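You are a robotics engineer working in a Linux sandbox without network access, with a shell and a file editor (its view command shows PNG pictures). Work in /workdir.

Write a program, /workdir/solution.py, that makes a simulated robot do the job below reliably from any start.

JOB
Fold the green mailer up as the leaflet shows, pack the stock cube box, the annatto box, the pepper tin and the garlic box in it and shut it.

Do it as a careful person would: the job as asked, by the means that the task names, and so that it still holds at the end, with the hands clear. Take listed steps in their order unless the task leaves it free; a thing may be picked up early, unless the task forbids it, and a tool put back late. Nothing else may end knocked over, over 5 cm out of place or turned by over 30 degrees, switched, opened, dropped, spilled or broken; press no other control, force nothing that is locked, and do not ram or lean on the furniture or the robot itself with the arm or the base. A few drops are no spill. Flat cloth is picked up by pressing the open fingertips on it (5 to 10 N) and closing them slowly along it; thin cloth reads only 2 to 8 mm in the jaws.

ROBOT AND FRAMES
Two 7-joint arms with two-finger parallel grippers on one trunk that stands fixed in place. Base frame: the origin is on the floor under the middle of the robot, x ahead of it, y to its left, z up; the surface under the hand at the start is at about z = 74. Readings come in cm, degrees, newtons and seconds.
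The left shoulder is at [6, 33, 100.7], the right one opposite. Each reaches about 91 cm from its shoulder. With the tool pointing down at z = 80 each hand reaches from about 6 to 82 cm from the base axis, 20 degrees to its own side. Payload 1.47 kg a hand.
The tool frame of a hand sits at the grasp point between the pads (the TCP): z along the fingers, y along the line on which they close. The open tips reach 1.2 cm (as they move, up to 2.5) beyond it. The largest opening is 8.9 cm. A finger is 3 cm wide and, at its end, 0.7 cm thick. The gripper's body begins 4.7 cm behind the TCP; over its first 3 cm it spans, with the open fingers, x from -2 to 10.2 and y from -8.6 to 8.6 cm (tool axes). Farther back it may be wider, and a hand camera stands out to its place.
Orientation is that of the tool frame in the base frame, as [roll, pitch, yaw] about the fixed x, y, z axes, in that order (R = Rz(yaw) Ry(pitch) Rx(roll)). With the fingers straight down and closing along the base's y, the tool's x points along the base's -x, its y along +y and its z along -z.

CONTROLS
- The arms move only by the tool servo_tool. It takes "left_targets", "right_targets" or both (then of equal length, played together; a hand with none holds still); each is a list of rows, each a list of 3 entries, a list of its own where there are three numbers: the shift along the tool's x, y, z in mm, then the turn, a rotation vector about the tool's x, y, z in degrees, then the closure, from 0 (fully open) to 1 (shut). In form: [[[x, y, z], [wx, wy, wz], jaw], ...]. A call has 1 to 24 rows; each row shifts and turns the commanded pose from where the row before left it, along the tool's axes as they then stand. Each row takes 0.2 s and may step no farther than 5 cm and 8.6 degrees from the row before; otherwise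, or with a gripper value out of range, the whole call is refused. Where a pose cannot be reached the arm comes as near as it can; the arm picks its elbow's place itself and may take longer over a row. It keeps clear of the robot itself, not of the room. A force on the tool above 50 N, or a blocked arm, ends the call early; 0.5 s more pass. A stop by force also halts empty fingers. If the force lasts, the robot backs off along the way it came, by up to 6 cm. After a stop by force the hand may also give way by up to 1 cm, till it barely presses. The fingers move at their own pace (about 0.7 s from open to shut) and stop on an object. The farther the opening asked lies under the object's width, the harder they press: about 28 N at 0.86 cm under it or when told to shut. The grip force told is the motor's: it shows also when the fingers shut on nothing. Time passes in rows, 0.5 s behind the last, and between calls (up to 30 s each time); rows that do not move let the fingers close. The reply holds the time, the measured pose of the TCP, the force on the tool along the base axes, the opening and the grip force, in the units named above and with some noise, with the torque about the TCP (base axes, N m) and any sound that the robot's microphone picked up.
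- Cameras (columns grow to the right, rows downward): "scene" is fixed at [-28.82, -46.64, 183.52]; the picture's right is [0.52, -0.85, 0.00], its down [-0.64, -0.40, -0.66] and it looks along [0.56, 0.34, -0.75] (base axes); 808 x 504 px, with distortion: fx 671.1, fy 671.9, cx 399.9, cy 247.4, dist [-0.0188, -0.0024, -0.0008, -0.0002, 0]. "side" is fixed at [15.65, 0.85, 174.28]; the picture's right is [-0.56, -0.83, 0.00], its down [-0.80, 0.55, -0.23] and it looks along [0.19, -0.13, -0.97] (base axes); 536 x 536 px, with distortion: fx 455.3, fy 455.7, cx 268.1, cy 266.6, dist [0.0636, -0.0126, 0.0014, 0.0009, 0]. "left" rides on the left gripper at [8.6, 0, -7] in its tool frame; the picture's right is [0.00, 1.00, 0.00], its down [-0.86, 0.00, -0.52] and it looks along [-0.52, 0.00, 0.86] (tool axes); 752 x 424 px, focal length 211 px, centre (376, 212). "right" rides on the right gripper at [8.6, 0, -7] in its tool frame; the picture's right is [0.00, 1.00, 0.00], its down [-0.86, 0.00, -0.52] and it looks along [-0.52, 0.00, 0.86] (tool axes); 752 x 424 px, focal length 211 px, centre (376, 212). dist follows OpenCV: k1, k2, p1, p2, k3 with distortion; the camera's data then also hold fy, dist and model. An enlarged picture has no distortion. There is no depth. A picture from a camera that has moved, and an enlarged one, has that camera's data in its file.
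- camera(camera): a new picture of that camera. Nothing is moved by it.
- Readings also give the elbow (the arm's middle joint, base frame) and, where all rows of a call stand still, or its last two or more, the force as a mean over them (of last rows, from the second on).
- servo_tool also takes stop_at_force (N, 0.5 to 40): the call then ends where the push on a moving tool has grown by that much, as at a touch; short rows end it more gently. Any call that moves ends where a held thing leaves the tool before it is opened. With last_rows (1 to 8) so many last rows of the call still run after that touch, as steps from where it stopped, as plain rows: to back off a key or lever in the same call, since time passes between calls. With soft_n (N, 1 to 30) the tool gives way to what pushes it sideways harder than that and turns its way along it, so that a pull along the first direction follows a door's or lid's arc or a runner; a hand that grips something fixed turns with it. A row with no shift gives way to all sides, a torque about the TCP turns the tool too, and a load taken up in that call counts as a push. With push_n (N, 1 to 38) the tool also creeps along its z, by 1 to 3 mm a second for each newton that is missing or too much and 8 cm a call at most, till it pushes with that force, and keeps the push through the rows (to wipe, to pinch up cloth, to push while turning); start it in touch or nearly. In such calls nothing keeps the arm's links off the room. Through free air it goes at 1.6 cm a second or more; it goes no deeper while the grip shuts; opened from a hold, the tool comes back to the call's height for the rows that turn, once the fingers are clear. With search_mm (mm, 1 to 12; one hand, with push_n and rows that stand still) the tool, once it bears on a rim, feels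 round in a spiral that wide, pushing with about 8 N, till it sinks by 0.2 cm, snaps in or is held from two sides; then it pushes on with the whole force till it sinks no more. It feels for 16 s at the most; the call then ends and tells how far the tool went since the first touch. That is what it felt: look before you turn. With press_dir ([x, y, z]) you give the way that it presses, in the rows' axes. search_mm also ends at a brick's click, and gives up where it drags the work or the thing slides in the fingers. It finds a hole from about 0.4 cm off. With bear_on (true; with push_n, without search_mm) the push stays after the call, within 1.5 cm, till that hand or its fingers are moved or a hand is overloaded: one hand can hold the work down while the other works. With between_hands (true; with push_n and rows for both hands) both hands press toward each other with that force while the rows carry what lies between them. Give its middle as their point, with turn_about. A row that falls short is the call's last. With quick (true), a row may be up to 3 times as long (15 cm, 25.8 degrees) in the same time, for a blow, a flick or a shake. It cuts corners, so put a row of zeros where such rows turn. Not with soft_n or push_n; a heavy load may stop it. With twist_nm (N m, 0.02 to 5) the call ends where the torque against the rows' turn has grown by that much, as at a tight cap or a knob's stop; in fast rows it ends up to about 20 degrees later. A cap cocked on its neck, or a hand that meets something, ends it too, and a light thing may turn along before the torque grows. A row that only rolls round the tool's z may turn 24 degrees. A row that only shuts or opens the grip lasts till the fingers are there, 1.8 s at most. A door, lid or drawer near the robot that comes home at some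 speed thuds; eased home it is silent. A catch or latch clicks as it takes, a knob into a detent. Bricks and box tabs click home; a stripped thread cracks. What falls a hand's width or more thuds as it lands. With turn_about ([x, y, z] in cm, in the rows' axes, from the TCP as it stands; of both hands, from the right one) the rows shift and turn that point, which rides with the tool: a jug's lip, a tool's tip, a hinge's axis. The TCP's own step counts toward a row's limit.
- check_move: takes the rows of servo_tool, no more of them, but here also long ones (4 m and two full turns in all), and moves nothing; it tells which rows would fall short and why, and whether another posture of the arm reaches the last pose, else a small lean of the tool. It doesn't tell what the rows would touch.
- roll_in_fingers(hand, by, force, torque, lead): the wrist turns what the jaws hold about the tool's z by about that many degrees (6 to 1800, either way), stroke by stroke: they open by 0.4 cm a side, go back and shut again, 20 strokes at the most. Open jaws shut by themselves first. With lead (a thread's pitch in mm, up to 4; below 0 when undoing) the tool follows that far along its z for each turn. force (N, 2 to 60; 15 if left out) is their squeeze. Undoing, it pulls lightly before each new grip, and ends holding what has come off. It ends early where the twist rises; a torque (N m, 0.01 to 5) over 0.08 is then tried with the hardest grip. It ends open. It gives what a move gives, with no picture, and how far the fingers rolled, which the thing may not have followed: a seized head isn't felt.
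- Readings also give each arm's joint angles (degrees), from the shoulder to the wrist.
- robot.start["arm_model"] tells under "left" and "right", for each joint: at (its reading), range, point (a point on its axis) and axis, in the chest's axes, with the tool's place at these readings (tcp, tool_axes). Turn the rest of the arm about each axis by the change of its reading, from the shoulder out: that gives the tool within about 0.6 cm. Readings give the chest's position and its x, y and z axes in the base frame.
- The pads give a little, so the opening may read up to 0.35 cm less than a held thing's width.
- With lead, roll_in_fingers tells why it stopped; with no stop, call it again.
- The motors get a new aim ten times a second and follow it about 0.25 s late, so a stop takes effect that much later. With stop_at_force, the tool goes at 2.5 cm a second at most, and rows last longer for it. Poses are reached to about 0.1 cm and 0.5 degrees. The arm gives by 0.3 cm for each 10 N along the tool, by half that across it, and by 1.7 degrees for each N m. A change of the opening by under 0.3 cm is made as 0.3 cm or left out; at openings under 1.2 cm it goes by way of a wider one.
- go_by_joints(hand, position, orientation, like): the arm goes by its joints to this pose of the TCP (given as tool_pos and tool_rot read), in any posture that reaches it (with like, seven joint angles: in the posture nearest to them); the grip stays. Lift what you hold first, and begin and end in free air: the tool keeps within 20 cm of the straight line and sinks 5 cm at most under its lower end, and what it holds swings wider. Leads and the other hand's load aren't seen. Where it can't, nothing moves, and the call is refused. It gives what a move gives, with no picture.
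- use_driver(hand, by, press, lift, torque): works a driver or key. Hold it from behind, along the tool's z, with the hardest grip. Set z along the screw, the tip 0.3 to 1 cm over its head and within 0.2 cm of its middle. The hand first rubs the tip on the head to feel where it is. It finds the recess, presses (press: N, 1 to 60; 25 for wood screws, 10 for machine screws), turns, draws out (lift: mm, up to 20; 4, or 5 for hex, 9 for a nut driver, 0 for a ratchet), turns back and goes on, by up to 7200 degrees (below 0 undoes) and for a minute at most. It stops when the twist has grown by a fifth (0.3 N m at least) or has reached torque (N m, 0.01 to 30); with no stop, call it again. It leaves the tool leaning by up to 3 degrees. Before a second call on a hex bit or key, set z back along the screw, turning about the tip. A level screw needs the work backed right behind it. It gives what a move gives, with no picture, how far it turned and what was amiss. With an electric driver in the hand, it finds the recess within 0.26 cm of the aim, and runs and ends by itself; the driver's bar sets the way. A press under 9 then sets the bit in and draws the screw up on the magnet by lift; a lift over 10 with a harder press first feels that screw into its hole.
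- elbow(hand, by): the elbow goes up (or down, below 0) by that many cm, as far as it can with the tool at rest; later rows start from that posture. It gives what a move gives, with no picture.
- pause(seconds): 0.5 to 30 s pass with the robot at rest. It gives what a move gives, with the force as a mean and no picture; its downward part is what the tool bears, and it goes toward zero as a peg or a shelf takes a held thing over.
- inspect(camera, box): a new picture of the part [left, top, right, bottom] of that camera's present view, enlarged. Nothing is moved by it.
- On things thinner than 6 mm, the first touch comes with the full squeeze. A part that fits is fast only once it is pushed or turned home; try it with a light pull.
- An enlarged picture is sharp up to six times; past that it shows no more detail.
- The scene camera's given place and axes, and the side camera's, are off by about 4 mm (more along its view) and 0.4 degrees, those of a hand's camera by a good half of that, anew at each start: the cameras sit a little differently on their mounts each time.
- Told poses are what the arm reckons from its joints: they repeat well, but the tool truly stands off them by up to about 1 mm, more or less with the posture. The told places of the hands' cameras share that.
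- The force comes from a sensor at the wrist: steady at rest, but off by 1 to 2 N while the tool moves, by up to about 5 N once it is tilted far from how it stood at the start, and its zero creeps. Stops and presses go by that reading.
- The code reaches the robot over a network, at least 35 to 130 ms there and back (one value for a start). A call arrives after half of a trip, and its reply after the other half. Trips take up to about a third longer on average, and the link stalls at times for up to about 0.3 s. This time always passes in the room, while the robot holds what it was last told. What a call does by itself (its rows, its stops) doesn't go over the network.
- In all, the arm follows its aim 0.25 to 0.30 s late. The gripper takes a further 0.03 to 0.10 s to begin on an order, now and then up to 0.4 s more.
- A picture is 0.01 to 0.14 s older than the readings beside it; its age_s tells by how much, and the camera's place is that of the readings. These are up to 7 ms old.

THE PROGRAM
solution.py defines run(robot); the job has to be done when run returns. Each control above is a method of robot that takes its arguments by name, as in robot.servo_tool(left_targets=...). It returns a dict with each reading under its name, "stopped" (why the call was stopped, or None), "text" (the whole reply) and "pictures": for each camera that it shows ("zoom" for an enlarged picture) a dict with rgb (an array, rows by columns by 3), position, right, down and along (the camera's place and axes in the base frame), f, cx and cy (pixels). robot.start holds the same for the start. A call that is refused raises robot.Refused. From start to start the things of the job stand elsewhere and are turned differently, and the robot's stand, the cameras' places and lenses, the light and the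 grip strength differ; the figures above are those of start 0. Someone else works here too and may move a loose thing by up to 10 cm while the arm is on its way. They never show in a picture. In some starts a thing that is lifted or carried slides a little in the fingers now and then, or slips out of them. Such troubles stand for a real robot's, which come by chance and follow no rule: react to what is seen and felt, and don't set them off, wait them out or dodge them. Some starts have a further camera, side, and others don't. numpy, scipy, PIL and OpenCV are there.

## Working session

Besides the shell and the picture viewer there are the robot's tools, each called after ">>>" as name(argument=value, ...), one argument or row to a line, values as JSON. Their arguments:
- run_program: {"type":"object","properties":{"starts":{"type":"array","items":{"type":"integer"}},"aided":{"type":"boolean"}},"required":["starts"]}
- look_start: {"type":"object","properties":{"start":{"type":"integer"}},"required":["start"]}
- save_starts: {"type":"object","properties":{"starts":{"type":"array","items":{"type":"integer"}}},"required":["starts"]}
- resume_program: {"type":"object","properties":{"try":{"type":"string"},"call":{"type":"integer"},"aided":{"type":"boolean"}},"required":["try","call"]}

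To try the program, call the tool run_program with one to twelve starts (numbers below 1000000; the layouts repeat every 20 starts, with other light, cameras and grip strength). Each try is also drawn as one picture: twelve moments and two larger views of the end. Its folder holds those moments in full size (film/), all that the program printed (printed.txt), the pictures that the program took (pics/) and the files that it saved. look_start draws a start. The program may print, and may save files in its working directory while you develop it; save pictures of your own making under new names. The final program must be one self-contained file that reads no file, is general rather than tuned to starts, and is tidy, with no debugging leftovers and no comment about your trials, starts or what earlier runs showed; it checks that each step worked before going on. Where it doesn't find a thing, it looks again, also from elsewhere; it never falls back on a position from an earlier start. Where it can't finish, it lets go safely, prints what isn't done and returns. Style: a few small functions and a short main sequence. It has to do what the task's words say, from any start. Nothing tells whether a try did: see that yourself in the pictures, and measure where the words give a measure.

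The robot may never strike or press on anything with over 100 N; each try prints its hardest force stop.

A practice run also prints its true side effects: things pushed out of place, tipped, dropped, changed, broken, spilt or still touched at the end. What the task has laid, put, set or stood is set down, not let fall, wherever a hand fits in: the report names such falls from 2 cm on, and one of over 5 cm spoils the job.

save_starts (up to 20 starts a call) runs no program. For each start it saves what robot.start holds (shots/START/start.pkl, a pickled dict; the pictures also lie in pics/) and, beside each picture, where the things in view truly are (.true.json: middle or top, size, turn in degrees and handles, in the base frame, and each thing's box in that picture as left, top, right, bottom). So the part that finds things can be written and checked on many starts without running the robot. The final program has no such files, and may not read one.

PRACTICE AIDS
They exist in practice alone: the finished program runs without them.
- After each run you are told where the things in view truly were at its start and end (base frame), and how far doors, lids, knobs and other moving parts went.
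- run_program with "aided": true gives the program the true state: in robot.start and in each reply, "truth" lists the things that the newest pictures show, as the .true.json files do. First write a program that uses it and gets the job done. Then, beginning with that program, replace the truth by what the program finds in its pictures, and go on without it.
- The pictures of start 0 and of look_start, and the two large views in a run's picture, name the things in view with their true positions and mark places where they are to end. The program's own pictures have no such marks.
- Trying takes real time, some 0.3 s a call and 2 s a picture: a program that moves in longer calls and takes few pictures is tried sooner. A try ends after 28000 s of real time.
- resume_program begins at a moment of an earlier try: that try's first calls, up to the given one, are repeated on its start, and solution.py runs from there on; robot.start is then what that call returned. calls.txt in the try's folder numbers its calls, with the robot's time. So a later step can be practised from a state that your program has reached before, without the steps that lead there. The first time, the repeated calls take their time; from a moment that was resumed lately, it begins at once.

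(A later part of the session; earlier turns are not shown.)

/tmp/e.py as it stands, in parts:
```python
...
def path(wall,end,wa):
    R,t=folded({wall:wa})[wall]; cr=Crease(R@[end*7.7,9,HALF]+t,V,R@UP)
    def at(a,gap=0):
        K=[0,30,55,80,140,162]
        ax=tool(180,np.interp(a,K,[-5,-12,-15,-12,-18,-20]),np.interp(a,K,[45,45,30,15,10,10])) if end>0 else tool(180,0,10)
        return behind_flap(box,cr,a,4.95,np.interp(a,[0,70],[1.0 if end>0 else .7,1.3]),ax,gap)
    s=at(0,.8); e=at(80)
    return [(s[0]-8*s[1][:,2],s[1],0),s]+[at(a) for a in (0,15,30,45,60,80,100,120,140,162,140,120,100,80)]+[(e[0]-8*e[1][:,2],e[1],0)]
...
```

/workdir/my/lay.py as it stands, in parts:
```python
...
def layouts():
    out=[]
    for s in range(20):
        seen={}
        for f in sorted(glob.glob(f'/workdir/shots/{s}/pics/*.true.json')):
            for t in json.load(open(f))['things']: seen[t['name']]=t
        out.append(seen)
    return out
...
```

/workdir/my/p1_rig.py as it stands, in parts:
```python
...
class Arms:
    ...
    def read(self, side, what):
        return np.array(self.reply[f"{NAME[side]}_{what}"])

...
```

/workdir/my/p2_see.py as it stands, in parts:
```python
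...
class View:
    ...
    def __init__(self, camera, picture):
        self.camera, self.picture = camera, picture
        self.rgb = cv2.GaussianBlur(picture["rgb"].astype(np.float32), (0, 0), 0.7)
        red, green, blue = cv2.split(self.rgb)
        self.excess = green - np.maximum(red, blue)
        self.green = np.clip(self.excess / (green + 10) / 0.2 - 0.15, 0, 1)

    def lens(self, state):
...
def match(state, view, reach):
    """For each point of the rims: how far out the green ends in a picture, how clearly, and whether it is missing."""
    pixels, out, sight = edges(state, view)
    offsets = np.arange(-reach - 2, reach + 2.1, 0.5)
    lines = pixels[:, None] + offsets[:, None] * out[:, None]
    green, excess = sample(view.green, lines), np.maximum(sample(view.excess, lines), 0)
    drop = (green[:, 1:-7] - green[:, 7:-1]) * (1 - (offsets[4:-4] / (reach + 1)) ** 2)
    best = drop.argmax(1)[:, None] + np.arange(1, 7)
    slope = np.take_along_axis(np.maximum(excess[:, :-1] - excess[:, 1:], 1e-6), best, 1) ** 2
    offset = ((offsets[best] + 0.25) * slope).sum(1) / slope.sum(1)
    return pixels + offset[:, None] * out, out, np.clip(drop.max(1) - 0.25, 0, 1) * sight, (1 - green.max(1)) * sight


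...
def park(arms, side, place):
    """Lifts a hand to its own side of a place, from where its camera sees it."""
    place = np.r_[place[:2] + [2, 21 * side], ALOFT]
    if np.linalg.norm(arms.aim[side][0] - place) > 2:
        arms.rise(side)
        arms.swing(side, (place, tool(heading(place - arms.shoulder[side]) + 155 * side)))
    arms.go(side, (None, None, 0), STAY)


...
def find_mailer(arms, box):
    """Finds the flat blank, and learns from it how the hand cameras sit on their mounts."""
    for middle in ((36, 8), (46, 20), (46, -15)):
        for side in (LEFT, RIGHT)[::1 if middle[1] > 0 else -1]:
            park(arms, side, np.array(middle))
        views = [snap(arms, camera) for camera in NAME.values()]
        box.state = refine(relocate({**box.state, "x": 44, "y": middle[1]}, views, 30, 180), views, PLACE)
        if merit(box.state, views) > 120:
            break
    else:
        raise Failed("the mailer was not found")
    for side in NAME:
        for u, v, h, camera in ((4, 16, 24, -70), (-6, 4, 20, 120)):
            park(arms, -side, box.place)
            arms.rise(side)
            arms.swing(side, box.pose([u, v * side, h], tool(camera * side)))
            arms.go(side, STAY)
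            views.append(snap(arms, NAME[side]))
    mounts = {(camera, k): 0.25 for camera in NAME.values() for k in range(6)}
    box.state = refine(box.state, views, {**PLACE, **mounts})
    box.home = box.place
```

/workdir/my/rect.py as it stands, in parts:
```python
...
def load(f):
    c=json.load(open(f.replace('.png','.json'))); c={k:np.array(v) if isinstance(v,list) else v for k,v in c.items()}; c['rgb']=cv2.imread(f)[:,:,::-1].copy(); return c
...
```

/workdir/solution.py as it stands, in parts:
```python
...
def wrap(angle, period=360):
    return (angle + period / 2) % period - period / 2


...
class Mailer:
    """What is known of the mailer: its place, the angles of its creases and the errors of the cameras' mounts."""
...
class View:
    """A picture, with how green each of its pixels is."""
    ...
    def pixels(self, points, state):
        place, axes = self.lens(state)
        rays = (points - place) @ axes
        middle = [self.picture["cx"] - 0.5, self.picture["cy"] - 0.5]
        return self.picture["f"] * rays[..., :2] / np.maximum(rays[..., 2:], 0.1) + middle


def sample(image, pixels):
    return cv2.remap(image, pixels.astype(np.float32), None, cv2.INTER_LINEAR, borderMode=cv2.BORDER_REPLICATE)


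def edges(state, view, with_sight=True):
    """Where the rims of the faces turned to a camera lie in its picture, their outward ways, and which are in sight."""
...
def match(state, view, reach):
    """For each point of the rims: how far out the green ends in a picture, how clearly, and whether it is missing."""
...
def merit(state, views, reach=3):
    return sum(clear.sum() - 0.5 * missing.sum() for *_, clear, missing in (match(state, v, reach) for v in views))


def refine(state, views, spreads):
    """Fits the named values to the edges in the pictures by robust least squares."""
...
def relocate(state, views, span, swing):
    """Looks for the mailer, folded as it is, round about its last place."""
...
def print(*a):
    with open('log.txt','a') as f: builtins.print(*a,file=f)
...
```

```bash
cd /workdir && cat my/p3_fold.py
```

```text
BALL = np.array([0, 0, 2.07])  # the middle of the shut fingertips, in the tool's frame


def bulge(axes, way):
    """How far the shut fingertips stand out from their middle in a direction."""
    x, y, z = np.abs(axes.T @ way)
    return max(1.15 * x + 0.68 * y + 0.4 * np.hypot(x, z), 0.8 * x + 1.3 * y - 0.52 * z)


def behind_flap(box, crease, angle, length, depth, axes, gap=0):
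    """The pose of shut fingers that hold a flap at an angle, reaching past its edge by a depth."""
    face = max(angle, heading([-axes[:, 2] @ crease.flat, -axes[:, 2] @ crease.fold]))
    way = crease.along(face + 90)
    middle = crease.at(angle, length, HALF) - depth * crease.along(face) - (bulge(axes, way) + gap) * way
    return box.pose(middle, axes, 0, BALL)


def press(arms, box, side, u, v, axes, width, force):
    """Holds the flat card down with the fingertips."""
    clear = 0.6
    arms.fly(side, box.pose([u, v, 2 * HALF + bulge(axes, UP) + clear], axes, width, tip(width) - 0.4 * UP))
    lean_on(arms, side, arms.aim[side][0] - clear * UP, force * UP)


def lean_on(arms, side, touch, force):
    """Goes to where the hand touches, and on by as much as the arm gives under a force."""
    inward = turn(UP, heading(arms.shoulder[side] - touch)) @ U
    arms.go(side, (touch, None, None), (touch + force[2] * (0.026 * inward - 0.04 * UP), None, None), STAY, STAY, step=0.4)
    arms.bear(side, force, 2)


def let_go(arms, side):
    """Eases a hand's push off and lifts it."""
    place = arms.pose(side)[0]
    arms.go(side, (place, None, None), (place + 2 * UP, None, None), step=1)


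def release(arms):
    """Takes both hands off the mailer."""
    for side in sorted(NAME, key=lambda s: s in arms.holds):
        if arms.aim[side][0][2] < ALOFT - 1:
            width = 3.4 if arms.holds.pop(side, None) in (take_front, take_ears, take_side) else arms.aim[side][2]
            eased = *arms.pose(side), width
            arms.go(side, (*eased[:2], None), eased, STAY, STAY, STAY, step=1)
            arms.go(side, drawn_back(eased, 6), step=1.5)
    arms.holds = {}


def hold(arms, box, side, way):
    """Has one hand hold the mailer in the given way, unless it does already."""
    if arms.holds.get(side) != way:
        if arms.holds:
            release(arms)
            look(arms, box)
        way(arms, box, side)
        arms.holds[side] = way


def peel(arms, box, side, crease, length, camera, force):
    """Lifts a flap that lies flat: a pad pushes on its edge and takes it along the arc by friction."""
    top, follow, width, axes = 40, 0.4, 7.6, turn(crease.axis, -3) @ tool(camera)
    pad = tip(width, np.sign(axes[:, 1] @ crease.flat))
    edge = crease.at(0, length) - HALF * UP
    arms.fly(side, box.pose(edge + 0.5 * crease.flat + UP, axes, width, pad))
    arms.shift(side, -1.05 * UP, rest=2, step=0.3)
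    arms.bear(side, 4 * UP)
    note(arms, box, f'down {arms.aim[side][0][2]+(arms.aim[side][1]@pad)[2]-74:.2f}')#DEV
    arms.shift(side, -(box.axes @ crease.flat) - 0.05 * UP, rest=2, step=0.3)
    arms.bear(side, box.axes @ ((force + 1.5) * crease.flat + 4 * UP))
    pivot, axis = box.place + box.axes @ crease.point, box.axes @ crease.axis
    for _ in range(16):
        place, axes = arms.pose(side)
        spoke = place + axes @ pad - pivot
        angle = heading([spoke @ box.axes @ crease.flat, spoke[2] + HALF])
        out = box.axes @ crease.along(angle)
        excess = arms.excess(side, force * out) @ out
        note(arms, box, f'peel {angle:.0f} r{np.linalg.norm(spoke):.2f} ex{excess:.1f}')#DEV
        if angle > top - 3 or excess < -0.85 * force:
            break
        more = min(8, 3 + angle, top - angle)
        lag = arms.aim[side][0] - place + 0.055 * excess * out
        axes = turn(axis, follow * more) @ arms.aim[side][1]
        arms.go(side, (pivot + turn(axis, more) @ spoke - axes @ pad + lag, axes, None), STAY, STAY, step=0.4)
    arms.wait(5)
    arms.shift(side, 4 * box.axes @ crease.along(angle / 2), step=0.6)


def lift(arms, box, side, crease, length, camera, force):
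    """Stands a flat flap up against the pad of an open finger."""
    peel(arms, box, side, crease, length, camera, force)
    note(arms, box, 'peeled'); first = 10#DEV

    def push(angle, gap=0):
        done = np.clip((angle - 45) / 45, 0, 1)
        axes, width = turn(crease.axis, -12 * (1 - done)) @ tool(camera), 7 - 3 * done
        point = crease.at(angle, length - 0.2, HALF) + (1.6 + 1.2 * done) * axes[:, 2] + gap * crease.flat
        return box.pose(point, axes, width, tip(width, np.sign(axes[:, 1] @ crease.flat)))

    arms.go(side, push(25, 1.5), push(first, 0.8), step=1.5)
    sweep(arms, box, side, [push(a) for a in np.linspace(first, 88, 15)], 5, step=0.7)


def sweep(arms, box, side, arc, n, **kw):#DEV
    for k in range(0,len(arc),n): arms.go(side, *arc[k:k+n], STAY, STAY, **kw); note(arms, box, k)#DEV


FRONT = Crease([-5.4, -4.5, HALF], -U)
FLOOR = Crease([5.4, -4.5, HALF], -U)


def front_grip(box, tilt, wall=90, width=0):
    """The right hand's grip on the front wall, for a tilt of the floor and a slope of the wall."""
    point = FLOOR.at(tilt, 10.8) + 2.77 * FRONT.along(wall)
    return box.pose(point, turn(V, wall - 90) @ tool(90, 0, -35), width, tip())


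def crease_walls(arms, box):
    """Swings the floor up from the back wall by the front wall, and lays it down with that wall upright."""
    box.expect({"front": 83, "back": 43})
    press(arms, box, LEFT, 9.3, 0, tool(0, 22, 25), 0, 25)
    lift(arms, box, RIGHT, FLOOR, 16.57, 90, 7.5)
    arms.go(RIGHT, front_grip(box, 90, width=1.2), front_grip(box, 90), STAY, STAY)
    arms.holds[RIGHT] = take_front
    arms.wait(5)
    sweep(arms, box, RIGHT, [front_grip(box, a) for a in np.linspace(90, 45, 8)], 4, step=1)
    let_go(arms, LEFT)
    park(arms, LEFT, box.place)
    sweep(arms, box, RIGHT, [front_grip(box, a) for a in np.linspace(45, 0, 8)], 8, step=1)
    set_front(arms, box)


def set_front(arms, box):
    """Folds the front wall over as far as it goes, so that it springs back to about upright."""
    hold(arms, box, RIGHT, take_front)
    arc = [front_grip(box, 0, a) for a in np.linspace(90, 141, 8)]
    sweep(arms, box, RIGHT, arc, 8, step=0.6)
    arms.wait(12)
    note(arms, box, 'held')#DEV
    arms.go(RIGHT, *arc[::-1], front_grip(box, 0, 84))
    release(arms)


def set_back(arms, box):
    """Folds the back wall over by the lid, so that it springs back to about upright."""
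    crease, axes = Crease([5.4, -3, HALF], U), tool(-90, 0, 20)
    box.expect({"back": 87, "lid": 0, ("back ear", LEFT): -11, ("back ear", RIGHT): -11})
    press(arms, box, RIGHT, 0, -18, turn(UP, 40) @ tool(90, 0, -15), 6, 24)
    first = box.state["back"] - 2
    arc = [behind_flap(box, crease, a, 21.35, 2.5, axes) for a in np.linspace(first, 148, 16)]
    arms.fly(LEFT, behind_flap(box, crease, first, 21.35, 2.5, axes, 1))
    arc += [behind_flap(box, crease, a, r, 0, axes) for a, r in ((147, 16), (145, 11), (142, 7), (140, 4.8))]
    sweep(arms, box, LEFT, arc[:16], 16, step=1.5)
    sweep(arms, box, LEFT, arc[16:], 4, step=1)
    arms.bear(LEFT, box.axes @ [6, 0, 14])
    note(arms, box, 'borne')#DEV
    arms.wait(12)
    note(arms, box, 'held')#DEV
    arms.go(LEFT, *arc[:3:-1], step=2)
    release(arms)


def hold_side(arms, box, side):
    """Holds the mailer down astride the crease of a side that lies flat."""
    press(arms, box, side, -1.5, 11 * side, tool(180), 6.5, 22)


def poke_ear(box, side, wall, angle, gap=0):
    """The pose that holds an ear at an angle. The back ear is hooked by one finger, to keep clear of the wing."""
    back = wall == "back"
    axes, shift = folded(box.state)[wall]
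    crease = Crease(axes @ [8.6 if back else -7.2, 9 * side, HALF] + shift, side * V, axes @ UP)
    lean = (np.interp(angle, [20, 70], [-9, -15]), np.interp(angle, [60, 120], [23, 12])) if back else (0, 12)
    axes, width = tool(90, lean[0], lean[1] * side), SPAN * back
    behind = HALF + bulge(axes, crease.along(angle + 90)) - 0.35 * back + gap
    middle = crease.at(angle, np.interp(angle, [10, 70, 150], [4.7, 4.2, 4.2]), behind)
    return box.pose(middle, axes, width, tip(width, 1) + [0, 0.35 * back, -0.4])


def fold_ear(arms, box, side, wall):
    """Pushes the ear of the front or back wall round, so that it springs back to about square."""
    hold(arms, box, -side, hold_side if side == RIGHT else take_ears)
    box.expect({(f"{wall} ear", side): 91})
    first = box.state[f"{wall} ear", side]
    arc = [poke_ear(box, side, wall, a) for a in np.linspace(first, 158, 16)]
    start = poke_ear(box, side, wall, first, 0.5)
    arms.fly(side, moved(start, 3 * side * box.axes[:, 1]))
    arms.go(side, start, step=2)
    sweep(arms, box, side, arc, 8, step=1)
    arms.wait(8)
    arms.go(side, *arc[:9:-1], drawn_back(arc[10], 4))


def take_front(arms, box, side):
    """Takes the standing front wall in the hand."""
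    grip = front_grip(box, 0, box.state["front"], 4)
    arms.fly(side, drawn_back(grip, 5))
    arms.go(side, grip, (None, None, 1.5), (None, None, 0), STAY, STAY, step=1)


def nudge(arms, box, wall):
    """Pushes a wall that leans out upright."""
    hold(arms, box, LEFT, hold_side)
    way, length = (U, 21.35) if wall == "back" else (-U, 5.77)
    crease, axes = Crease(5.4 * way + [0, -4, HALF], way), tool(90, 0, -20)
    start = behind_flap(box, crease, box.state[wall], length, 2, axes, 1.2)
    arms.fly(RIGHT, start)
    sweep(arms, box, RIGHT, [behind_flap(box, crease, 98, length, 2, axes)], 3, step=1)
    arms.wait(4)
    sweep(arms, box, RIGHT, [start], 2, step=0.7)


def take_ears(arms, box, side):
    """Takes both ears of a side in the hand."""
    arms.fly(side, box.pose([0, 9 * side, 1], tool(180, -6), 3))
    arms.go(side, (None, None, 1.3), (None, None, 0), STAY, STAY)


def tilted(box, pose, side, angle):
    """A pose turned about the crease opposite a side, so that this side rises."""
    pivot, spin = box.place + box.axes @ [0, -9.33 * side, 0], turn(box.axes[:, 0], angle * side)
    return pivot + spin @ (pose[0] - pivot), spin @ pose[1], pose[2]


def roll_side(arms, box, side):
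    """Raises a side wall, rolls its inner half over the ears and squeezes it home."""
    crease = Crease([-1.2, 9.33 * side, HALF], side * V)

    def push(angle, gap=0):
        twist, lean = np.interp(angle, [40, 80], [90, 0]), np.interp(angle, [30, 60], [15, 4])
        return behind_flap(box, crease, angle, 12.2, 2.6, tool(180 + twist * side, 0, lean * side), gap)

    def roll(v, h, width):
        return box.pose([-1.2, v * side, h], tool(180), width, tip(width, -side))

    hold(arms, box, -side, take_ears if side == LEFT else take_side)
    box.expect(dict.fromkeys([(panel, side) for panel in ("outer", "top", "inner")], 90))
    level = arms.aim[-side]
    arms.go(-side, tilted(box, level, side, 8), step=0.5)
    arms.fly(side, moved(push(20), 2.3 * side * box.axes[:, 1]))
    arms.go(side, push(20, 0.3), step=1)
    note(arms, box, 'behind')#DEV
    arms.go(-side, level, STAY, step=0.25)
    note(arms, box, 'down')#DEV
    sweep(arms, box, side, [push(a) for a in range(25, 90, 5)], 14, step=1)
    sweep(arms, box, side, [roll(*f) for f in (
        (10.6, 9.4, 3), (8, 9.6, 5), (5.9, 8.3, 6), (4.9, 6.3, 5.5), (5.3, 3.9, 4.3), (6.6, 2.3, 2.95), (7.3, 2.2, 2.2),
        (7.9, 2.5, 1.5), (8.5, 2.8, 0.8), (8.97, 3.1, 0), (8.97, 3.1, 0), (8.97, 2.4, 0))], 6, step=0.5)
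    arms.go(side, roll(7.5, 2.4, 3), STAY, STAY, roll(7.5, 8, 3), step=1.5)
    click_home(arms, box, side)


def click_home(arms, box, side):
    """Presses on top of a rolled side wall. True if its tabs were heard to click."""
    above, home = (box.pose([0, 8.75 * side, h], tool(180, -6)) for h in (7.5, 5.3))
    clicks = arms.clicks
    arms.go(side, above, STAY, STAY, STAY, home, STAY, STAY, step=0.4)
    note(arms, box, 'pressed')#DEV
    arms.go(side, above, step=1)
    if arms.clicks == clicks:
        print("NO CLICK")


def take_side(arms, box, side):
    """Takes a rolled side wall in the hand, clear of the wing above it."""
    u, lean = (-2.6, -20) if box.state["wing", side] > 20 else (-1.2, 0)
    arms.fly(side, box.pose([u, 8.97 * side, 2.5], tool(180, lean), 3.4))
    arms.go(side, (None, None, 1.8), (None, None, 0), STAY, STAY)


def poke_wing(box, side, angle, gap=0):
    """The pose that holds a wing at an angle; the lid gives a little under the push."""
    lid = box.state["lid"] + np.interp(angle, [0, 30, 90, 150], [0, 11, 2, -12])
    axes, shift = folded({**box.state, "lid": lid})["lid"]
    crease = Crease(axes @ [17.2, 8.21 * side, HALF] + shift, side * V, axes @ UP)
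    axes = tool(90, np.interp(angle, [50, 120], [0, -14]), 18 * side)
    middle = crease.at(angle, np.interp(angle, [10, 70], [4.5, 3.9]), HALF + bulge(axes, crease.along(angle + 90)) + gap)
    return box.pose(middle, axes, 0, BALL)


def fold_wing(arms, box, side):
    hold(arms, box, -side, take_side)
    box.expect({("wing", side): 95})
    first = box.state["wing", side]
    arc = [poke_wing(box, side, a) for a in np.linspace(first, 160, 16)]
    arms.fly(side, poke_wing(box, side, first, 1))
    sweep(arms, box, side, arc, 8, step=1)
    arms.wait(8)
    arms.go(side, *arc[:8:-1], drawn_back(arc[9], 4))


LID = Crease([5.4, 0, 5.96], UP, -U)


def push_lid(box, angle, gap=0):
    axes = tool(90, np.interp(angle, [30, 60], [-33, -8]))
    return behind_flap(box, LID, angle, 15.5, np.interp(angle, [0, 80], [1, 6]), axes, gap)


def lower_lid(arms, box):
    box.expect({"lid": 49})
    arms.fly(RIGHT, push_lid(box, box.state["lid"], 1))
    sweep(arms, box, RIGHT, [push_lid(box, a) for a in np.linspace(box.state["lid"], 84, 12)], 6, step=0.7)
    arms.wait(8)
    arms.go(RIGHT, push_lid(box, 60), push_lid(box, 45, 2), step=1.5)


def hold_hinge(arms, box, side):
    """Holds the box down with the left fingertips on the hinge of the lid."""
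    touch = box.pose([5.5, 0, 6.08], tool(0, 33), 6, tip(6) - 0.2 * U)
    arms.fly(side, moved(touch, UP))
    lean_on(arms, side, touch[0], box.axes @ [5, 0, 16])
    note(arms, box, 'backed')#DEV


def tuck_crease(lid):
    return Crease(LID.at(lid, 10.45), LID.along(lid), LID.along(lid + 90))


def crease_tuck(arms, box):
    """Bends the tuck down over the front wall, then folds it under by its edge while the lid rises."""
    def flank(point):
        return box.pose(point, tool(180, 5), 0, tip() - [1.55, 0, 0])

    def by_edge(*angles):
        return [flank(tuck_crease(lid).at(tuck, 5.09) + [0.15, 0, -1.2]) for lid, tuck in angles]

    hold(arms, box, LEFT, hold_hinge)
    box.expect({"lid": 57, "tuck": 58})
    arc = [flank(LID.at(a, 15.5) + [2, 0, HALF]) for a in np.linspace(box.state["lid"], 88, 6)]
    arms.fly(RIGHT, moved(arc[0], UP))
    sweep(arms, box, RIGHT, [*arc, flank([-8.5, 0, 5.5]), flank([-8.5, 0, 4]), flank([-8.45, 0, 3]), flank([-8.45, 0, 1.9])], 5, step=0.5)
    sweep(arms, box, RIGHT, by_edge((76, 60), (68, 75), (60, 94)), 3, step=0.5)
    arms.wait(8)
    sweep(arms, box, RIGHT, by_edge((58, 75), (57, 58), (57, 42)), 3, step=0.5)
    arms.go(RIGHT, flank([-9.5, 0, 10]), flank([-9.5, 0, 14]), step=1.5)


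def tuck_in(arms, box):
    """Leads the tuck in behind the front wall with a fingertip, and presses the lid down."""
    def on_tuck(lid, tuck, radius=4, gap=0):
        return box.pose(tuck_crease(lid).at(tuck, radius, HALF + 0.4 + gap), tool(180, -10), 0, BALL - [1.15, 0, 0])

    hold(arms, box, LEFT, hold_hinge)
    box.expect({"lid": 89, "tuck": 91})
    lid, tuck = box.state["lid"], box.state["tuck"]
    arms.fly(RIGHT, on_tuck(lid, tuck, 4.2, 2))
    sweep(arms, box, RIGHT, [on_tuck(*f) for f in (
        (lid, tuck, 4.2), (66, 64, 4.1), (66, 80, 3.9), (60, 94, 3.7), (58, 110, 3.6, -0.15), (68, 105, 3.6, -0.15), (68, 105, 3.6, 1.5))], 5, step=0.4)
    sweep(arms, box, RIGHT, [box.pose([u, 0, h], tool(180, -5)) for u, h in ((-8, 12), (-3.3, 11), (-3.8, 8), (-4, 5.95))], 4, step=0.5)
    arms.wait(12)
    note(arms, box, 'held')#DEV
    release(arms)
```

```bash
cd /workdir && cat my/p4_pack.py my/p5_main.py my/p9_dev.py my/mk.sh my/log.sh my/t.py my/rect.py my/mont.py
```

```text
def best_spot(arms, box, board, width, depth):
    """The place and heading at which both arms work best on a mailer of this half width, clear of the board."""
    x, y, angle = (grid.ravel() for grid in np.meshgrid(
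        box.home[0] + np.arange(depth + 1), box.home[1] + np.arange(-16, 15), np.arange(-12, 33, 3)))

    def points(part, *local):
        now = [box.state[key] + part * (goal - box.state[key]) for key, goal in zip(PLACE, (x, y, angle))]
        return (now[0] + 1j * now[1])[:, None] + np.exp(1j * np.radians(now[2]))[:, None] * np.array(local)

    def room(part):
        flank = points(part, *(u - 1j * v for u in (-6, 0, 6) for v in (width, width - 6)))
        return np.abs(flank[:, :, None] - board).min((1, 2))

    def short(by):
        return np.maximum(by, 0) ** 2

    cost = 0.02 * np.abs(points(1, 0) - points(0, 0))[:, 0] ** 2 + 10 * short(6 - room(1))
    cost += 10 * sum(short(np.minimum(room(0), 3) - room(part)) for part in (0.25, 0.5, 0.75))
    facing = 0
    for side in NAME:
        shoulder = complex(*arms.shoulder[side][:2])
        reach = np.abs(points(1, -7 + 20j * side, -1 + 30j * side, -7 + 10j * side, -3 + 0j) - shoulder)
        cost += (short(25 - reach) * (width > 15) + short(reach - 65)).sum(1)
        facing += np.angle(points(1, 0)[:, 0] - shoulder, deg=True) / 2
    k = np.argmin(cost + 0.03 * (angle - facing + 5) ** 2)
    return np.array([x[k], y[k], TABLE]), angle[k]


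def shift_mailer(arms, box, board, way, width, depth):
    """Slides the mailer over the table to where the arms work best."""
    for _ in range(3):
        place, angle = best_spot(arms, box, board, width, depth)
        print('SPOT',place,angle)#DEV
        if np.linalg.norm(place - box.place) < 2.5 and abs(angle - box.state["heading"]) < 5:
            return
        hold(arms, box, RIGHT, way)
        grip, spins = arms.aim[RIGHT], [(t, turn(UP, t * (angle - box.state["heading"]))) for t in np.linspace(0, 1, 9)]
        arms.go(RIGHT, *[(box.place + t * (place - box.place) + spin @ (grip[0] - box.place), spin @ grip[1], None)
                         for t, spin in spins], step=1)
        box.state.update(x=place[0], y=place[1], heading=angle)
        release(arms)
        look(arms, box)


def pack(arms, box, item, k):
    cam = min(item["yaw"], item["yaw"] + 180, key=lambda c: abs(wrap(c - heading(item["centre"] - arms.shoulder[RIGHT]) + 30)))
    axes = turn(UP, cam - 180) @ tool(180, -14)
    grip = np.array(item["centre"]) + (0.6 - item["size"][2] / 2) * UP - axes @ tip(3.5)
    arms.fly(RIGHT, (grip, axes, 5.2))
    arms.go(RIGHT, (None, None, 2.4), STAY, STAY, STAY)
    print('w',arms.read(RIGHT,'gripper_width'))#DEV
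    spot = box.pose([0.1, 3 - 6 * (k % 2), 1 + 1.7 * (k // 2)], tool(180, -14), 2.4)
    arms.fly(RIGHT, moved(spot, UP))
    arms.go(RIGHT, spot, STAY, STAY, step=0.3)
    note(arms, box, 'set')#DEV
    arms.go(RIGHT, (None, None, 4.4), STAY, STAY, STAY)
    arms.shift(RIGHT, 6 * UP, step=1.5)


def until(arms, box, least, step, *details):
    """Does a step, again if need be, until the pictures show the panels at least at the given angles."""
    for attempt in range(4):
        if all(box.state[panel] >= angle for panel, angle in least.items()):
            return
        if attempt == 3:
            raise Failed(f"{step.__name__.replace('_', ' ')} did not work")
        print('STEP',arms.robot.n,step.__name__,*details)#DEV
        try:
            step(arms, box, *details)
        except (Failed, arms.robot.Refused) as why:
            print("Trying again:", why)
            release(arms)
        look(arms, box)


def main(arms, box):
    find_mailer(arms, box)
    board = find_board(arms, box)
    until(arms, box, {"front": 60, "back": 25}, crease_walls)
    until(arms, box, {"front": 78}, set_front)
    until(arms, box, {"back": 80}, set_back)
    #A
    shift_mailer(arms, box, board, take_front, 22, 11)
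    #B
    for wall in ("front", "back"):
        until(arms, box, {(f"{wall} ear", RIGHT): 84}, fold_ear, RIGHT, wall)
    #C
    until(arms, box, {"back": 85}, nudge, "back")
    until(arms, box, {"front": 81}, nudge, "front")
    #D
    for wall in ("front", "back"):
        until(arms, box, {(f"{wall} ear", LEFT): 84}, fold_ear, LEFT, wall)
    #E
    for side in (LEFT, RIGHT):
        until(arms, box, {("outer", side): 84}, roll_side, side)
        box.settle(dict.fromkeys([(panel, side) for panel in ("outer", "top", "inner", "front ear", "back ear")], 90))
    box.settle({"front": 90, "back": 90})
    #F
    for side in (RIGHT, LEFT):
        until(arms, box, {("wing", side): 89}, fold_wing, side)
    #G
    shift_mailer(arms, box, board, take_side, 10, 3)
    release(arms)
    look(arms, box)
    #H
    pack_all(arms, box)
    look(arms, box)
    #I
    until(arms, box, {"lid": 40}, lower_lid)
    #J
    until(arms, box, {"tuck": 48}, crease_tuck)
    until(arms, box, {"lid": 84}, tuck_in)


import builtins, pickle
np.set_printoptions(precision=1, suppress=True, linewidth=200)
def print(*a):
    with open('log.txt','a') as f: builtins.print(*a,file=f)
def truth(r):
    T={t['name'].replace('green mailer ',''):t for t in r.get('truth',[])}; m=T.get('green mailer')
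    for wall,e,kids in(('front wall',-1,('left front ear','right front ear')),('back wall',1,('lid','left back ear','right back ear'))):
        for k in kids:
            if m and not m['tilt'] and wall not in T and k in T and T[k]['pivot'][2]>75:
                p=turn(UP,m['yaw']+90).T@(np.array(T[k]['pivot'])-m['centre']); a=np.array(T[k]['axis'])@turn(UP,m['yaw']+90)
                T[wall]={'now':heading([p[0]*e-5.4,p[2]]) if k=='lid' else heading(np.sign(a[2])*a[[0,2]]*[e,1])}
    return T
KEY={'front wall':'front','back wall':'back','lid':'lid','tuck flap':'tuck'}
for s_ in NAME: KEY.update({f'{NAME[s_]} {a}':(b,s_) for a,b in{'front ear':'front ear','back ear':'back ear','outer wall':'outer','wall top':'top','inner wall':'inner','lid wing':'wing'}.items()})
def abbr(k): return k if isinstance(k,str) else NAME[k[1]][0].upper()+''.join(w[0] for w in k[0].split())
def true_state(r):
    T=truth(r); s={KEY[n]:t['now'] for n,t in T.items() if 'now' in t}
    if 'green mailer' in T: m=T['green mailer']; s.update(x=m['centre'][0],y=m['centre'][1],heading=wrap(m['yaw']+90))
    return s
def note(arms,box,tag):
    T=truth(arms.reply); m=T.get('green mailer'); o=[' ',tag]
    now={abbr(KEY[n]):t['now'] for n,t in T.items() if 'now' in t}; old=note.__dict__
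    o+=[f'{k}={a:.0f}' for k,a in now.items() if abs(a-old.get(k,0))>1.5]; old.update({k:a for k,a in now.items() if abs(a-old.get(k,0))>1.5})
    o+=[f'F{NAME[s][0]}{(box.axes.T@arms.excess(s,0)).round().astype(int)}' for s in NAME if np.linalg.norm(arms.excess(s,0))>1.9]
    if m and (np.abs(m['centre']-box.place).max()>.25 or m['tilt']): o+=['M',box.axes.T@(m['centre']-box.place),'%.0f'%wrap(m['yaw']+90-heading(box.axes[:,0])),m['tilt'] or '']
    print(*o)
class Spy:
    def __init__(s,r): s.r=r; s.start=r.start; s.n=0; s.Refused=r.Refused; s.true={}; s.things={}; s.take(r.start)
    def take(s,r):
        s.true.update(true_state(r))
        for n,t in truth(r).items():
            if ('box' in n or 'tin' in n or 'board' in n):
                if n in s.things and s.watch and np.linalg.norm(np.subtract(t['centre'],s.things[n]['centre']))>.4: print('  MOVED',s.n,n,s.things[n]['centre'],t['centre'])
                s.things[n]=t
    watch=True
    def __getattr__(s,k):
        def f(**kw):
            r=getattr(s.r,k)(**kw); s.n+=1; s.take(r)
            if 'time' in r:
                with open('joints.txt','a') as g: builtins.print(s.n,k[0],*[np.round(r[f'{h}_joint angles']).astype(int) for h in('left','right')],file=g)
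            if r.get('stopped'): print('  STOP',s.n,r['stopped'][:75])
            for l in r.get('text','').split('\n'):
                if 'heard' in l.lower(): print('  HEARD',s.n,repr(l[:160]))
            return r
        return f
seen_measure=measure; seen_find=find_mailer; seen_snap=snap; LOOKS=[]; SHOTS=[]
def snap(arms,camera):
    v=seen_snap(arms,camera); SHOTS.append((camera,v.picture)); return v
def record(box,before,tag):
    T=SPY.true; keys=[k for k in PANELS if k in box.loose]
    pickle.dump((tag,SHOTS,before,dict(T),SPY.things),open(f'look{SPY.n:04d}.pkl','wb')); SHOTS.clear()
    if CHEAT: box.state.update(T)
    print(tag,SPY.n,box.place[:2],'%.0f'%box.state['heading'],*[f'{abbr(k)}={box.state[k]:.0f}' for k in keys],*[f'!{abbr(k)}{box.state[k]-T[k]:+.1f}' for k in [*PLACE,*keys] if k in T and abs(box.state[k]-T[k])>{'x':.15,'y':.15,'heading':.9}.get(k,2.5)])
    pickle.dump(box.__dict__,open(f'box{SPY.n:04d}.pkl','wb'))
def measure(box,views):
    before=pickle.loads(pickle.dumps(box.__dict__))
    if CHEAT: box.hoped={}
    else: seen_measure(box,views)
    record(box,before,'LOOK')
def find_mailer(arms,box):
    seen_find(arms,box); print('mounts',*['%.2f'%v for k,v in box.state.items() if k[0] in('left','right')]); record(box,None,'FIND')
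ITEMS=('stock cube box','garlic box','annatto box','pepper tin')
def find_board(arms,box):
    b=SPY.things['seasoning board']
    return np.array([complex(*b['centre'][:2])+np.exp(1j*np.radians(b['yaw']))*complex(u,v) for u in np.linspace(-6,6,7) for v in np.linspace(-15,15,16)])
def pack_all(arms,box):
    for k,n in enumerate(ITEMS):
        SPY.watch=False; pack(arms,box,SPY.things[n],k)
def run(robot):
    import traceback; global SPY
    SPY=Spy(robot); arms=Arms(SPY); box=Mailer()
    try: main(arms,box); print('DONE')
    except Exception: print(''.join(l for l in traceback.format_exc().splitlines(True) if '^^' not in l and 'File' not in l)[-400:],[arms.read(s,'joint angles').round() for s in NAME]); note(arms,box,'fail')
CHEAT=False
cd /workdir/my; cat p1_rig.py p15_card.py p2_see.py p3_fold.py p4_pack.py ${1:-p5_main.py} p9_dev.py > ../solution.py; cd ..; python -c "import solution"
cd /workdir; for d in $(ls -d runs/*|tail -${1:-1}); do echo $d; tail -n ${2:-200} $d/log.txt; done; date
import sys,pickle,time; sys.path.insert(0,'/workdir'); sys.path.insert(0,'/workdir/my')
import solution as S, numpy as np
from lay import layouts
Ls=layouts()
for n in range(20):
    st=pickle.load(open(f'shots/{n}/start.pkl','rb')); m=Ls[n]['green mailer']; box=S.Mailer(); t=time.time(); o=[]
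    if n<8:
        views=[S.View(c,st['pictures'][c]) for c in('left','right')]
        s=S.refine(S.relocate({**box.state,'x':44,'y':8},views,30,180),views,S.PLACE)
        o=[round(s['x']-m['centre'][0],2),round(s['y']-m['centre'][1],2),round(S.wrap(s['heading']-m['yaw']-90),1),round(S.merit(s,views)),round(time.time()-t,1)]
    box.state.update(x=m['centre'][0],y=m['centre'][1],heading=S.wrap(m['yaw']+90)); box.home=box.place
    p=np.array([complex(*Ls[n][k]['centre'][:2]) for k in S.ITEMS]); d=(p[1]-p[0])/abs(p[1]-p[0])
    board=np.array([p.mean()+d*complex(u,v) for u in np.linspace(-15,15,16) for v in np.linspace(-6,6,7)]); A=S.Arms(type('R',(),{'start':st}))
    a=S.best_spot(A,box,board,22,11); h=box.state['heading']; box.state.update(x=a[0][0],y=a[0][1],heading=a[1]); sh=[((A.shoulder[s]-box.place)@box.axes)[:2].round().astype(int) for s in(1,-1)]
    b=S.best_spot(A,box,board,10,3); box.state.update(x=b[0][0],y=b[0][1],heading=b[1])
    print(n,*map(float,o),'|',box.home[:2].round(),h,(a[0]-box.home)[:2],a[1],*sh,'|',(b[0]-box.home)[:2],b[1],*[((A.shoulder[s]-box.place)@box.axes)[:2].round().astype(int) for s in(1,-1)])
import json,numpy as np,cv2
def load(f):
    c=json.load(open(f.replace('.png','.json'))); c={k:np.array(v) if isinstance(v,list) else v for k,v in c.items()}; c['rgb']=cv2.imread(f)[:,:,::-1].copy(); return c
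def proj(c,P):
    d=P-c['position']; z=d@c['along']
    return np.stack([c['f']*(d@c['right'])/z+c['cx'], c.get('fy',c['f'])*(d@c['down'])/z+c['cy']],-1)
def rect(c,o,yaw,ur,vr,res):
    a=np.radians(yaw); U=np.array([np.cos(a),np.sin(a),0]); V=np.array([-np.sin(a),np.cos(a),0])
    u=np.arange(ur[1],ur[0],-res); v=np.arange(vr[1],vr[0],-res)
    P=np.array(o)+u[:,None,None]*U+v[None,:,None]*V
    m=(proj(c,P)-0.5).astype(np.float32)
    return cv2.remap(c['rgb'],m[...,0],m[...,1],cv2.INTER_CUBIC)
import sys
from PIL import Image, ImageDraw
def mont(out, files, cols=2, w=None):
    ims=[Image.open(f).convert('RGB') for f in files]
    if w: ims=[i.resize((w,int(i.height*w/i.width)),Image.LANCZOS) for i in ims]
    W=max(i.width for i in ims);H=max(i.height for i in ims)
    rows=(len(ims)+cols-1)//cols
    M=Image.new('RGB',(W*cols,H*rows))
    for k,(i,f) in enumerate(zip(ims,files)):
        ImageDraw.Draw(i).text((3,3),'/'.join(f.split('/')[-3::2]),fill=(255,255,0))
        M.paste(i,(W*(k%cols),H*(k//cols)))
    M.save(out)
if __name__=='__main__':
    mont(sys.argv[1],sys.argv[4:],int(sys.argv[2]),int(sys.argv[3]) or None)
```

```bash
cd /workdir && ls runs/056_start17 runs/056_start17/pics && python my/mont.py my/m.png 2 600 $(ls runs/056_start17/pics/*.png | grep -v 000_ | head -4)
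```

```text
runs/056_start17:
calls.txt
film
film.png
joints.txt
log.txt
pics
printed.txt
solution.py

runs/056_start17/pics:
000_left.json
000_left.png
000_right.json
000_right.png
000_scene.json
000_scene.png
000_side.json
000_side.png
009_left.json
009_left.png
010_right.json
010_right.png
019_left.json
019_left.png
020_right.json
020_right.png
028_left.json
028_left.png
029_right.json
029_right.png
```

View /workdir/my/m.png

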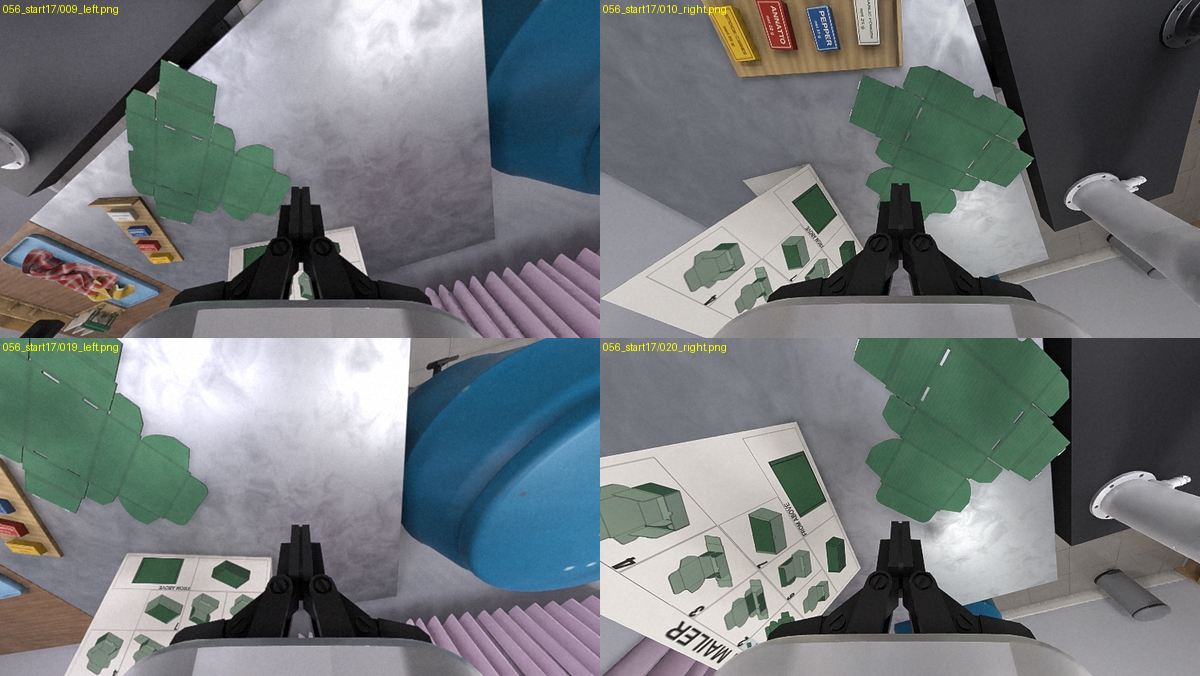

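```bash
cd /workdir && cat > my/draw.py <<'E'
import sys; sys.path[:0]=['/workdir','/workdir/my']
import solution as S, numpy as np, cv2
def draw(state,view,z=2,crop=True):
    im=cv2.resize(view.picture['rgb'][:,:,::-1],None,fx=z,fy=z,interpolation=cv2.INTER_CUBIC)
    p,o,s=S.edges(state,view); f,_,c,m=S.match(state,view,3)
    for a,b,cc,mm in zip(p,s,c,m):
        if b: cv2.circle(im,tuple(((a+.5)*z).round().astype(int).tolist()),2,(0,0,255) if mm>.5 else (0,255,255) if cc>.15 else (255,128,0),-1)
    if crop:
        lo=np.maximum((p[s].min(0)-25)*z,0).astype(int); hi=((p[s].max(0)+25)*z).astype(int); im=im[lo[1]:hi[1],lo[0]:hi[0]]
    return im
def sheet(ims,out='my/m.png',h=480,cols=3):
    ims=[cv2.resize(i,None,fx=h/max(i.shape[0],i.shape[1]*.8),fy=h/max(i.shape[0],i.shape[1]*.8),interpolation=cv2.INTER_AREA) for i in ims]
    W=max(i.shape[1] for i in ims); H=max(i.shape[0] for i in ims); cols=min(cols,len(ims)); M=np.zeros((H*((len(ims)-1)//cols+1),W*cols,3),np.uint8)
    for k,i in enumerate(ims): M[H*(k//cols):,W*(k%cols):][:i.shape[0],:i.shape[1]]=i
    cv2.imwrite(out,M)
E
cat > my/t.py <<'E'
from draw import *; from rect import load; from lay import layouts; import time
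Ls=layouts(); ims=[]
for n in (17,19):
    import glob; fs=sorted(glob.glob(f'runs/056_start{n}/pics/0[0-9][0-9]_[lr]*.png'))[2:4]
    views=[S.View(c,load(f)) for c,f in zip(('left','right'),fs)]; box=S.Mailer(); m=Ls[n]['green mailer']; t=time.time()
    s=S.refine(S.relocate({**box.state,'x':44,'y':8},views,30,180),views,S.PLACE)
    print(n,s['x']-m['centre'][0],s['y']-m['centre'][1],S.wrap(s['heading']-m['yaw']-90),S.merit(s,views),[S.edges(s,v)[2].sum() for v in views],time.time()-t)
    for v in views:
        p=v.pixels(np.array([[[s['x'],s['y'],74.3]]]),s); print(S.sample(v.rgb,p),S.sample(v.green,p))
    ims+=[draw(s,v) for v in views]
sheet(ims,cols=2,h=420)
E
python my/t.py
```

```text
17 -0.009432492151375982 -0.3033938232022244 -0.02473067927547845 88.08106833323836 [np.int64(446), np.int64(446)] 1.9806265830993652
[[[ 73.7 116.3  92.2]]] [[0.8]]
[[[ 67.  106.9  81.5]]] [[0.9]]
19 0.12259976937458106 -0.24541859746240746 0.9447488126884309 -193.6054700934328 [np.int64(446), np.int64(446)] 1.7313411235809326
[[[ 82.9 136.  110.6]]] [[0.7]]
[[[104.1 153.3 129.2]]] [[0.6]]
```

View /workdir/my/m.png

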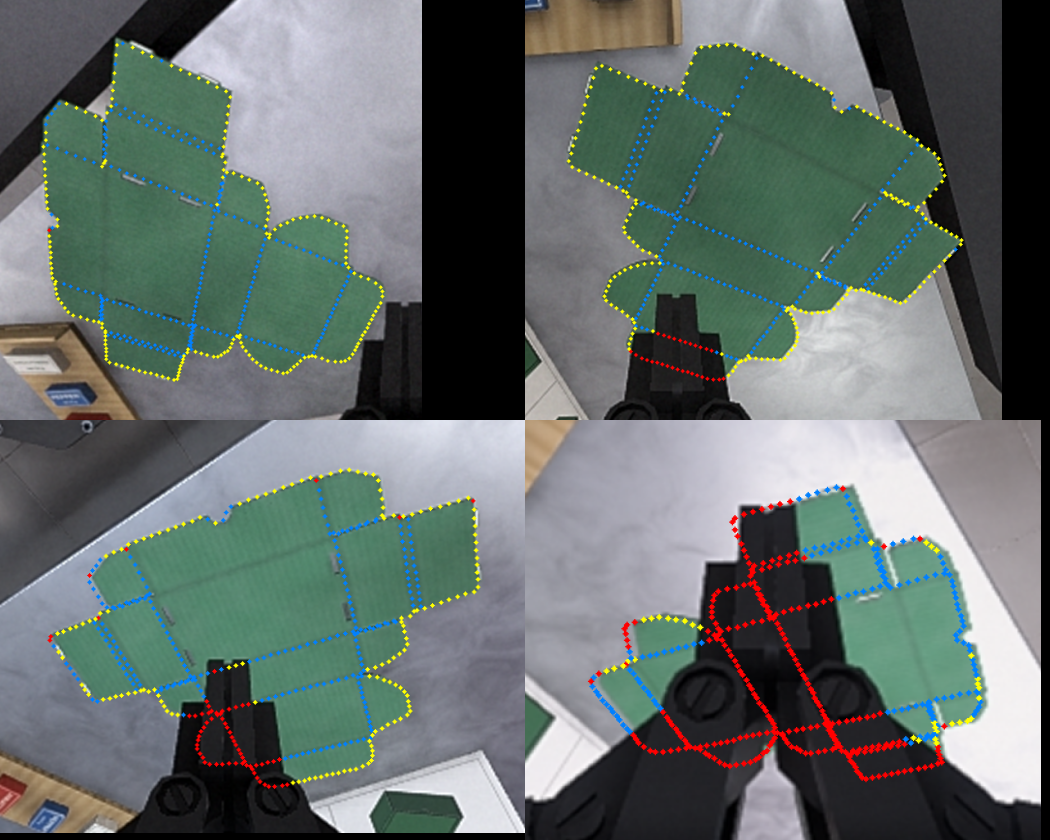

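```bash
cd /workdir && python - <<'E'
import re
p='my/p2_see.py'; s=open(p).read()
s=s.replace("""        self.excess = green - np.maximum(red, blue)
        self.green = np.clip(self.excess / (green + 10) / 0.2 - 0.15, 0, 1)
""","""        self.excess = np.minimum(green - red, 1.5 * (green - blue))
        ratio = self.excess / (green + 10)
        self.green = np.clip(1.6 * ratio / np.median(np.r_[ratio[ratio > 0.13], 0.3]) - 0.2, 0, 1)
        self.lit = np.clip(green / 15 - 2, 0, 1)
""")
s=s.replace("""    return pixels + offset[:, None] * out, out, np.clip(drop.max(1) - 0.25, 0, 1) * sight, (1 - green.max(1)) * sight
""","""    missing = (1 - green.max(1)) * sample(view.lit, lines).mean(1)
    return pixels + offset[:, None] * out, out, np.clip(drop.max(1) - 0.25, 0, 1) * sight, missing * sight
""")
s=s.replace("+ 155 * side","- 155 * side").replace("merit(box.state, views) > 120","merit(box.state, views) > 100")
open(p,'w').write(s)
E
sed -i 's/^CHEAT=.*/CHEAT=True/' my/p9_dev.py; sh my/mk.sh; python my/t.py | grep -v '^\['
```

```text
17 0.003091146754925944 -0.30085852196125407 -0.01498936463804057 274.3626505956054 [np.int64(446), np.int64(446)] 1.8348631858825684
19 0.18514223692234566 -0.20228005785632064 0.8573545472859507 127.7591897486709 [np.int64(446), np.int64(446)] 1.7104434967041016
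```

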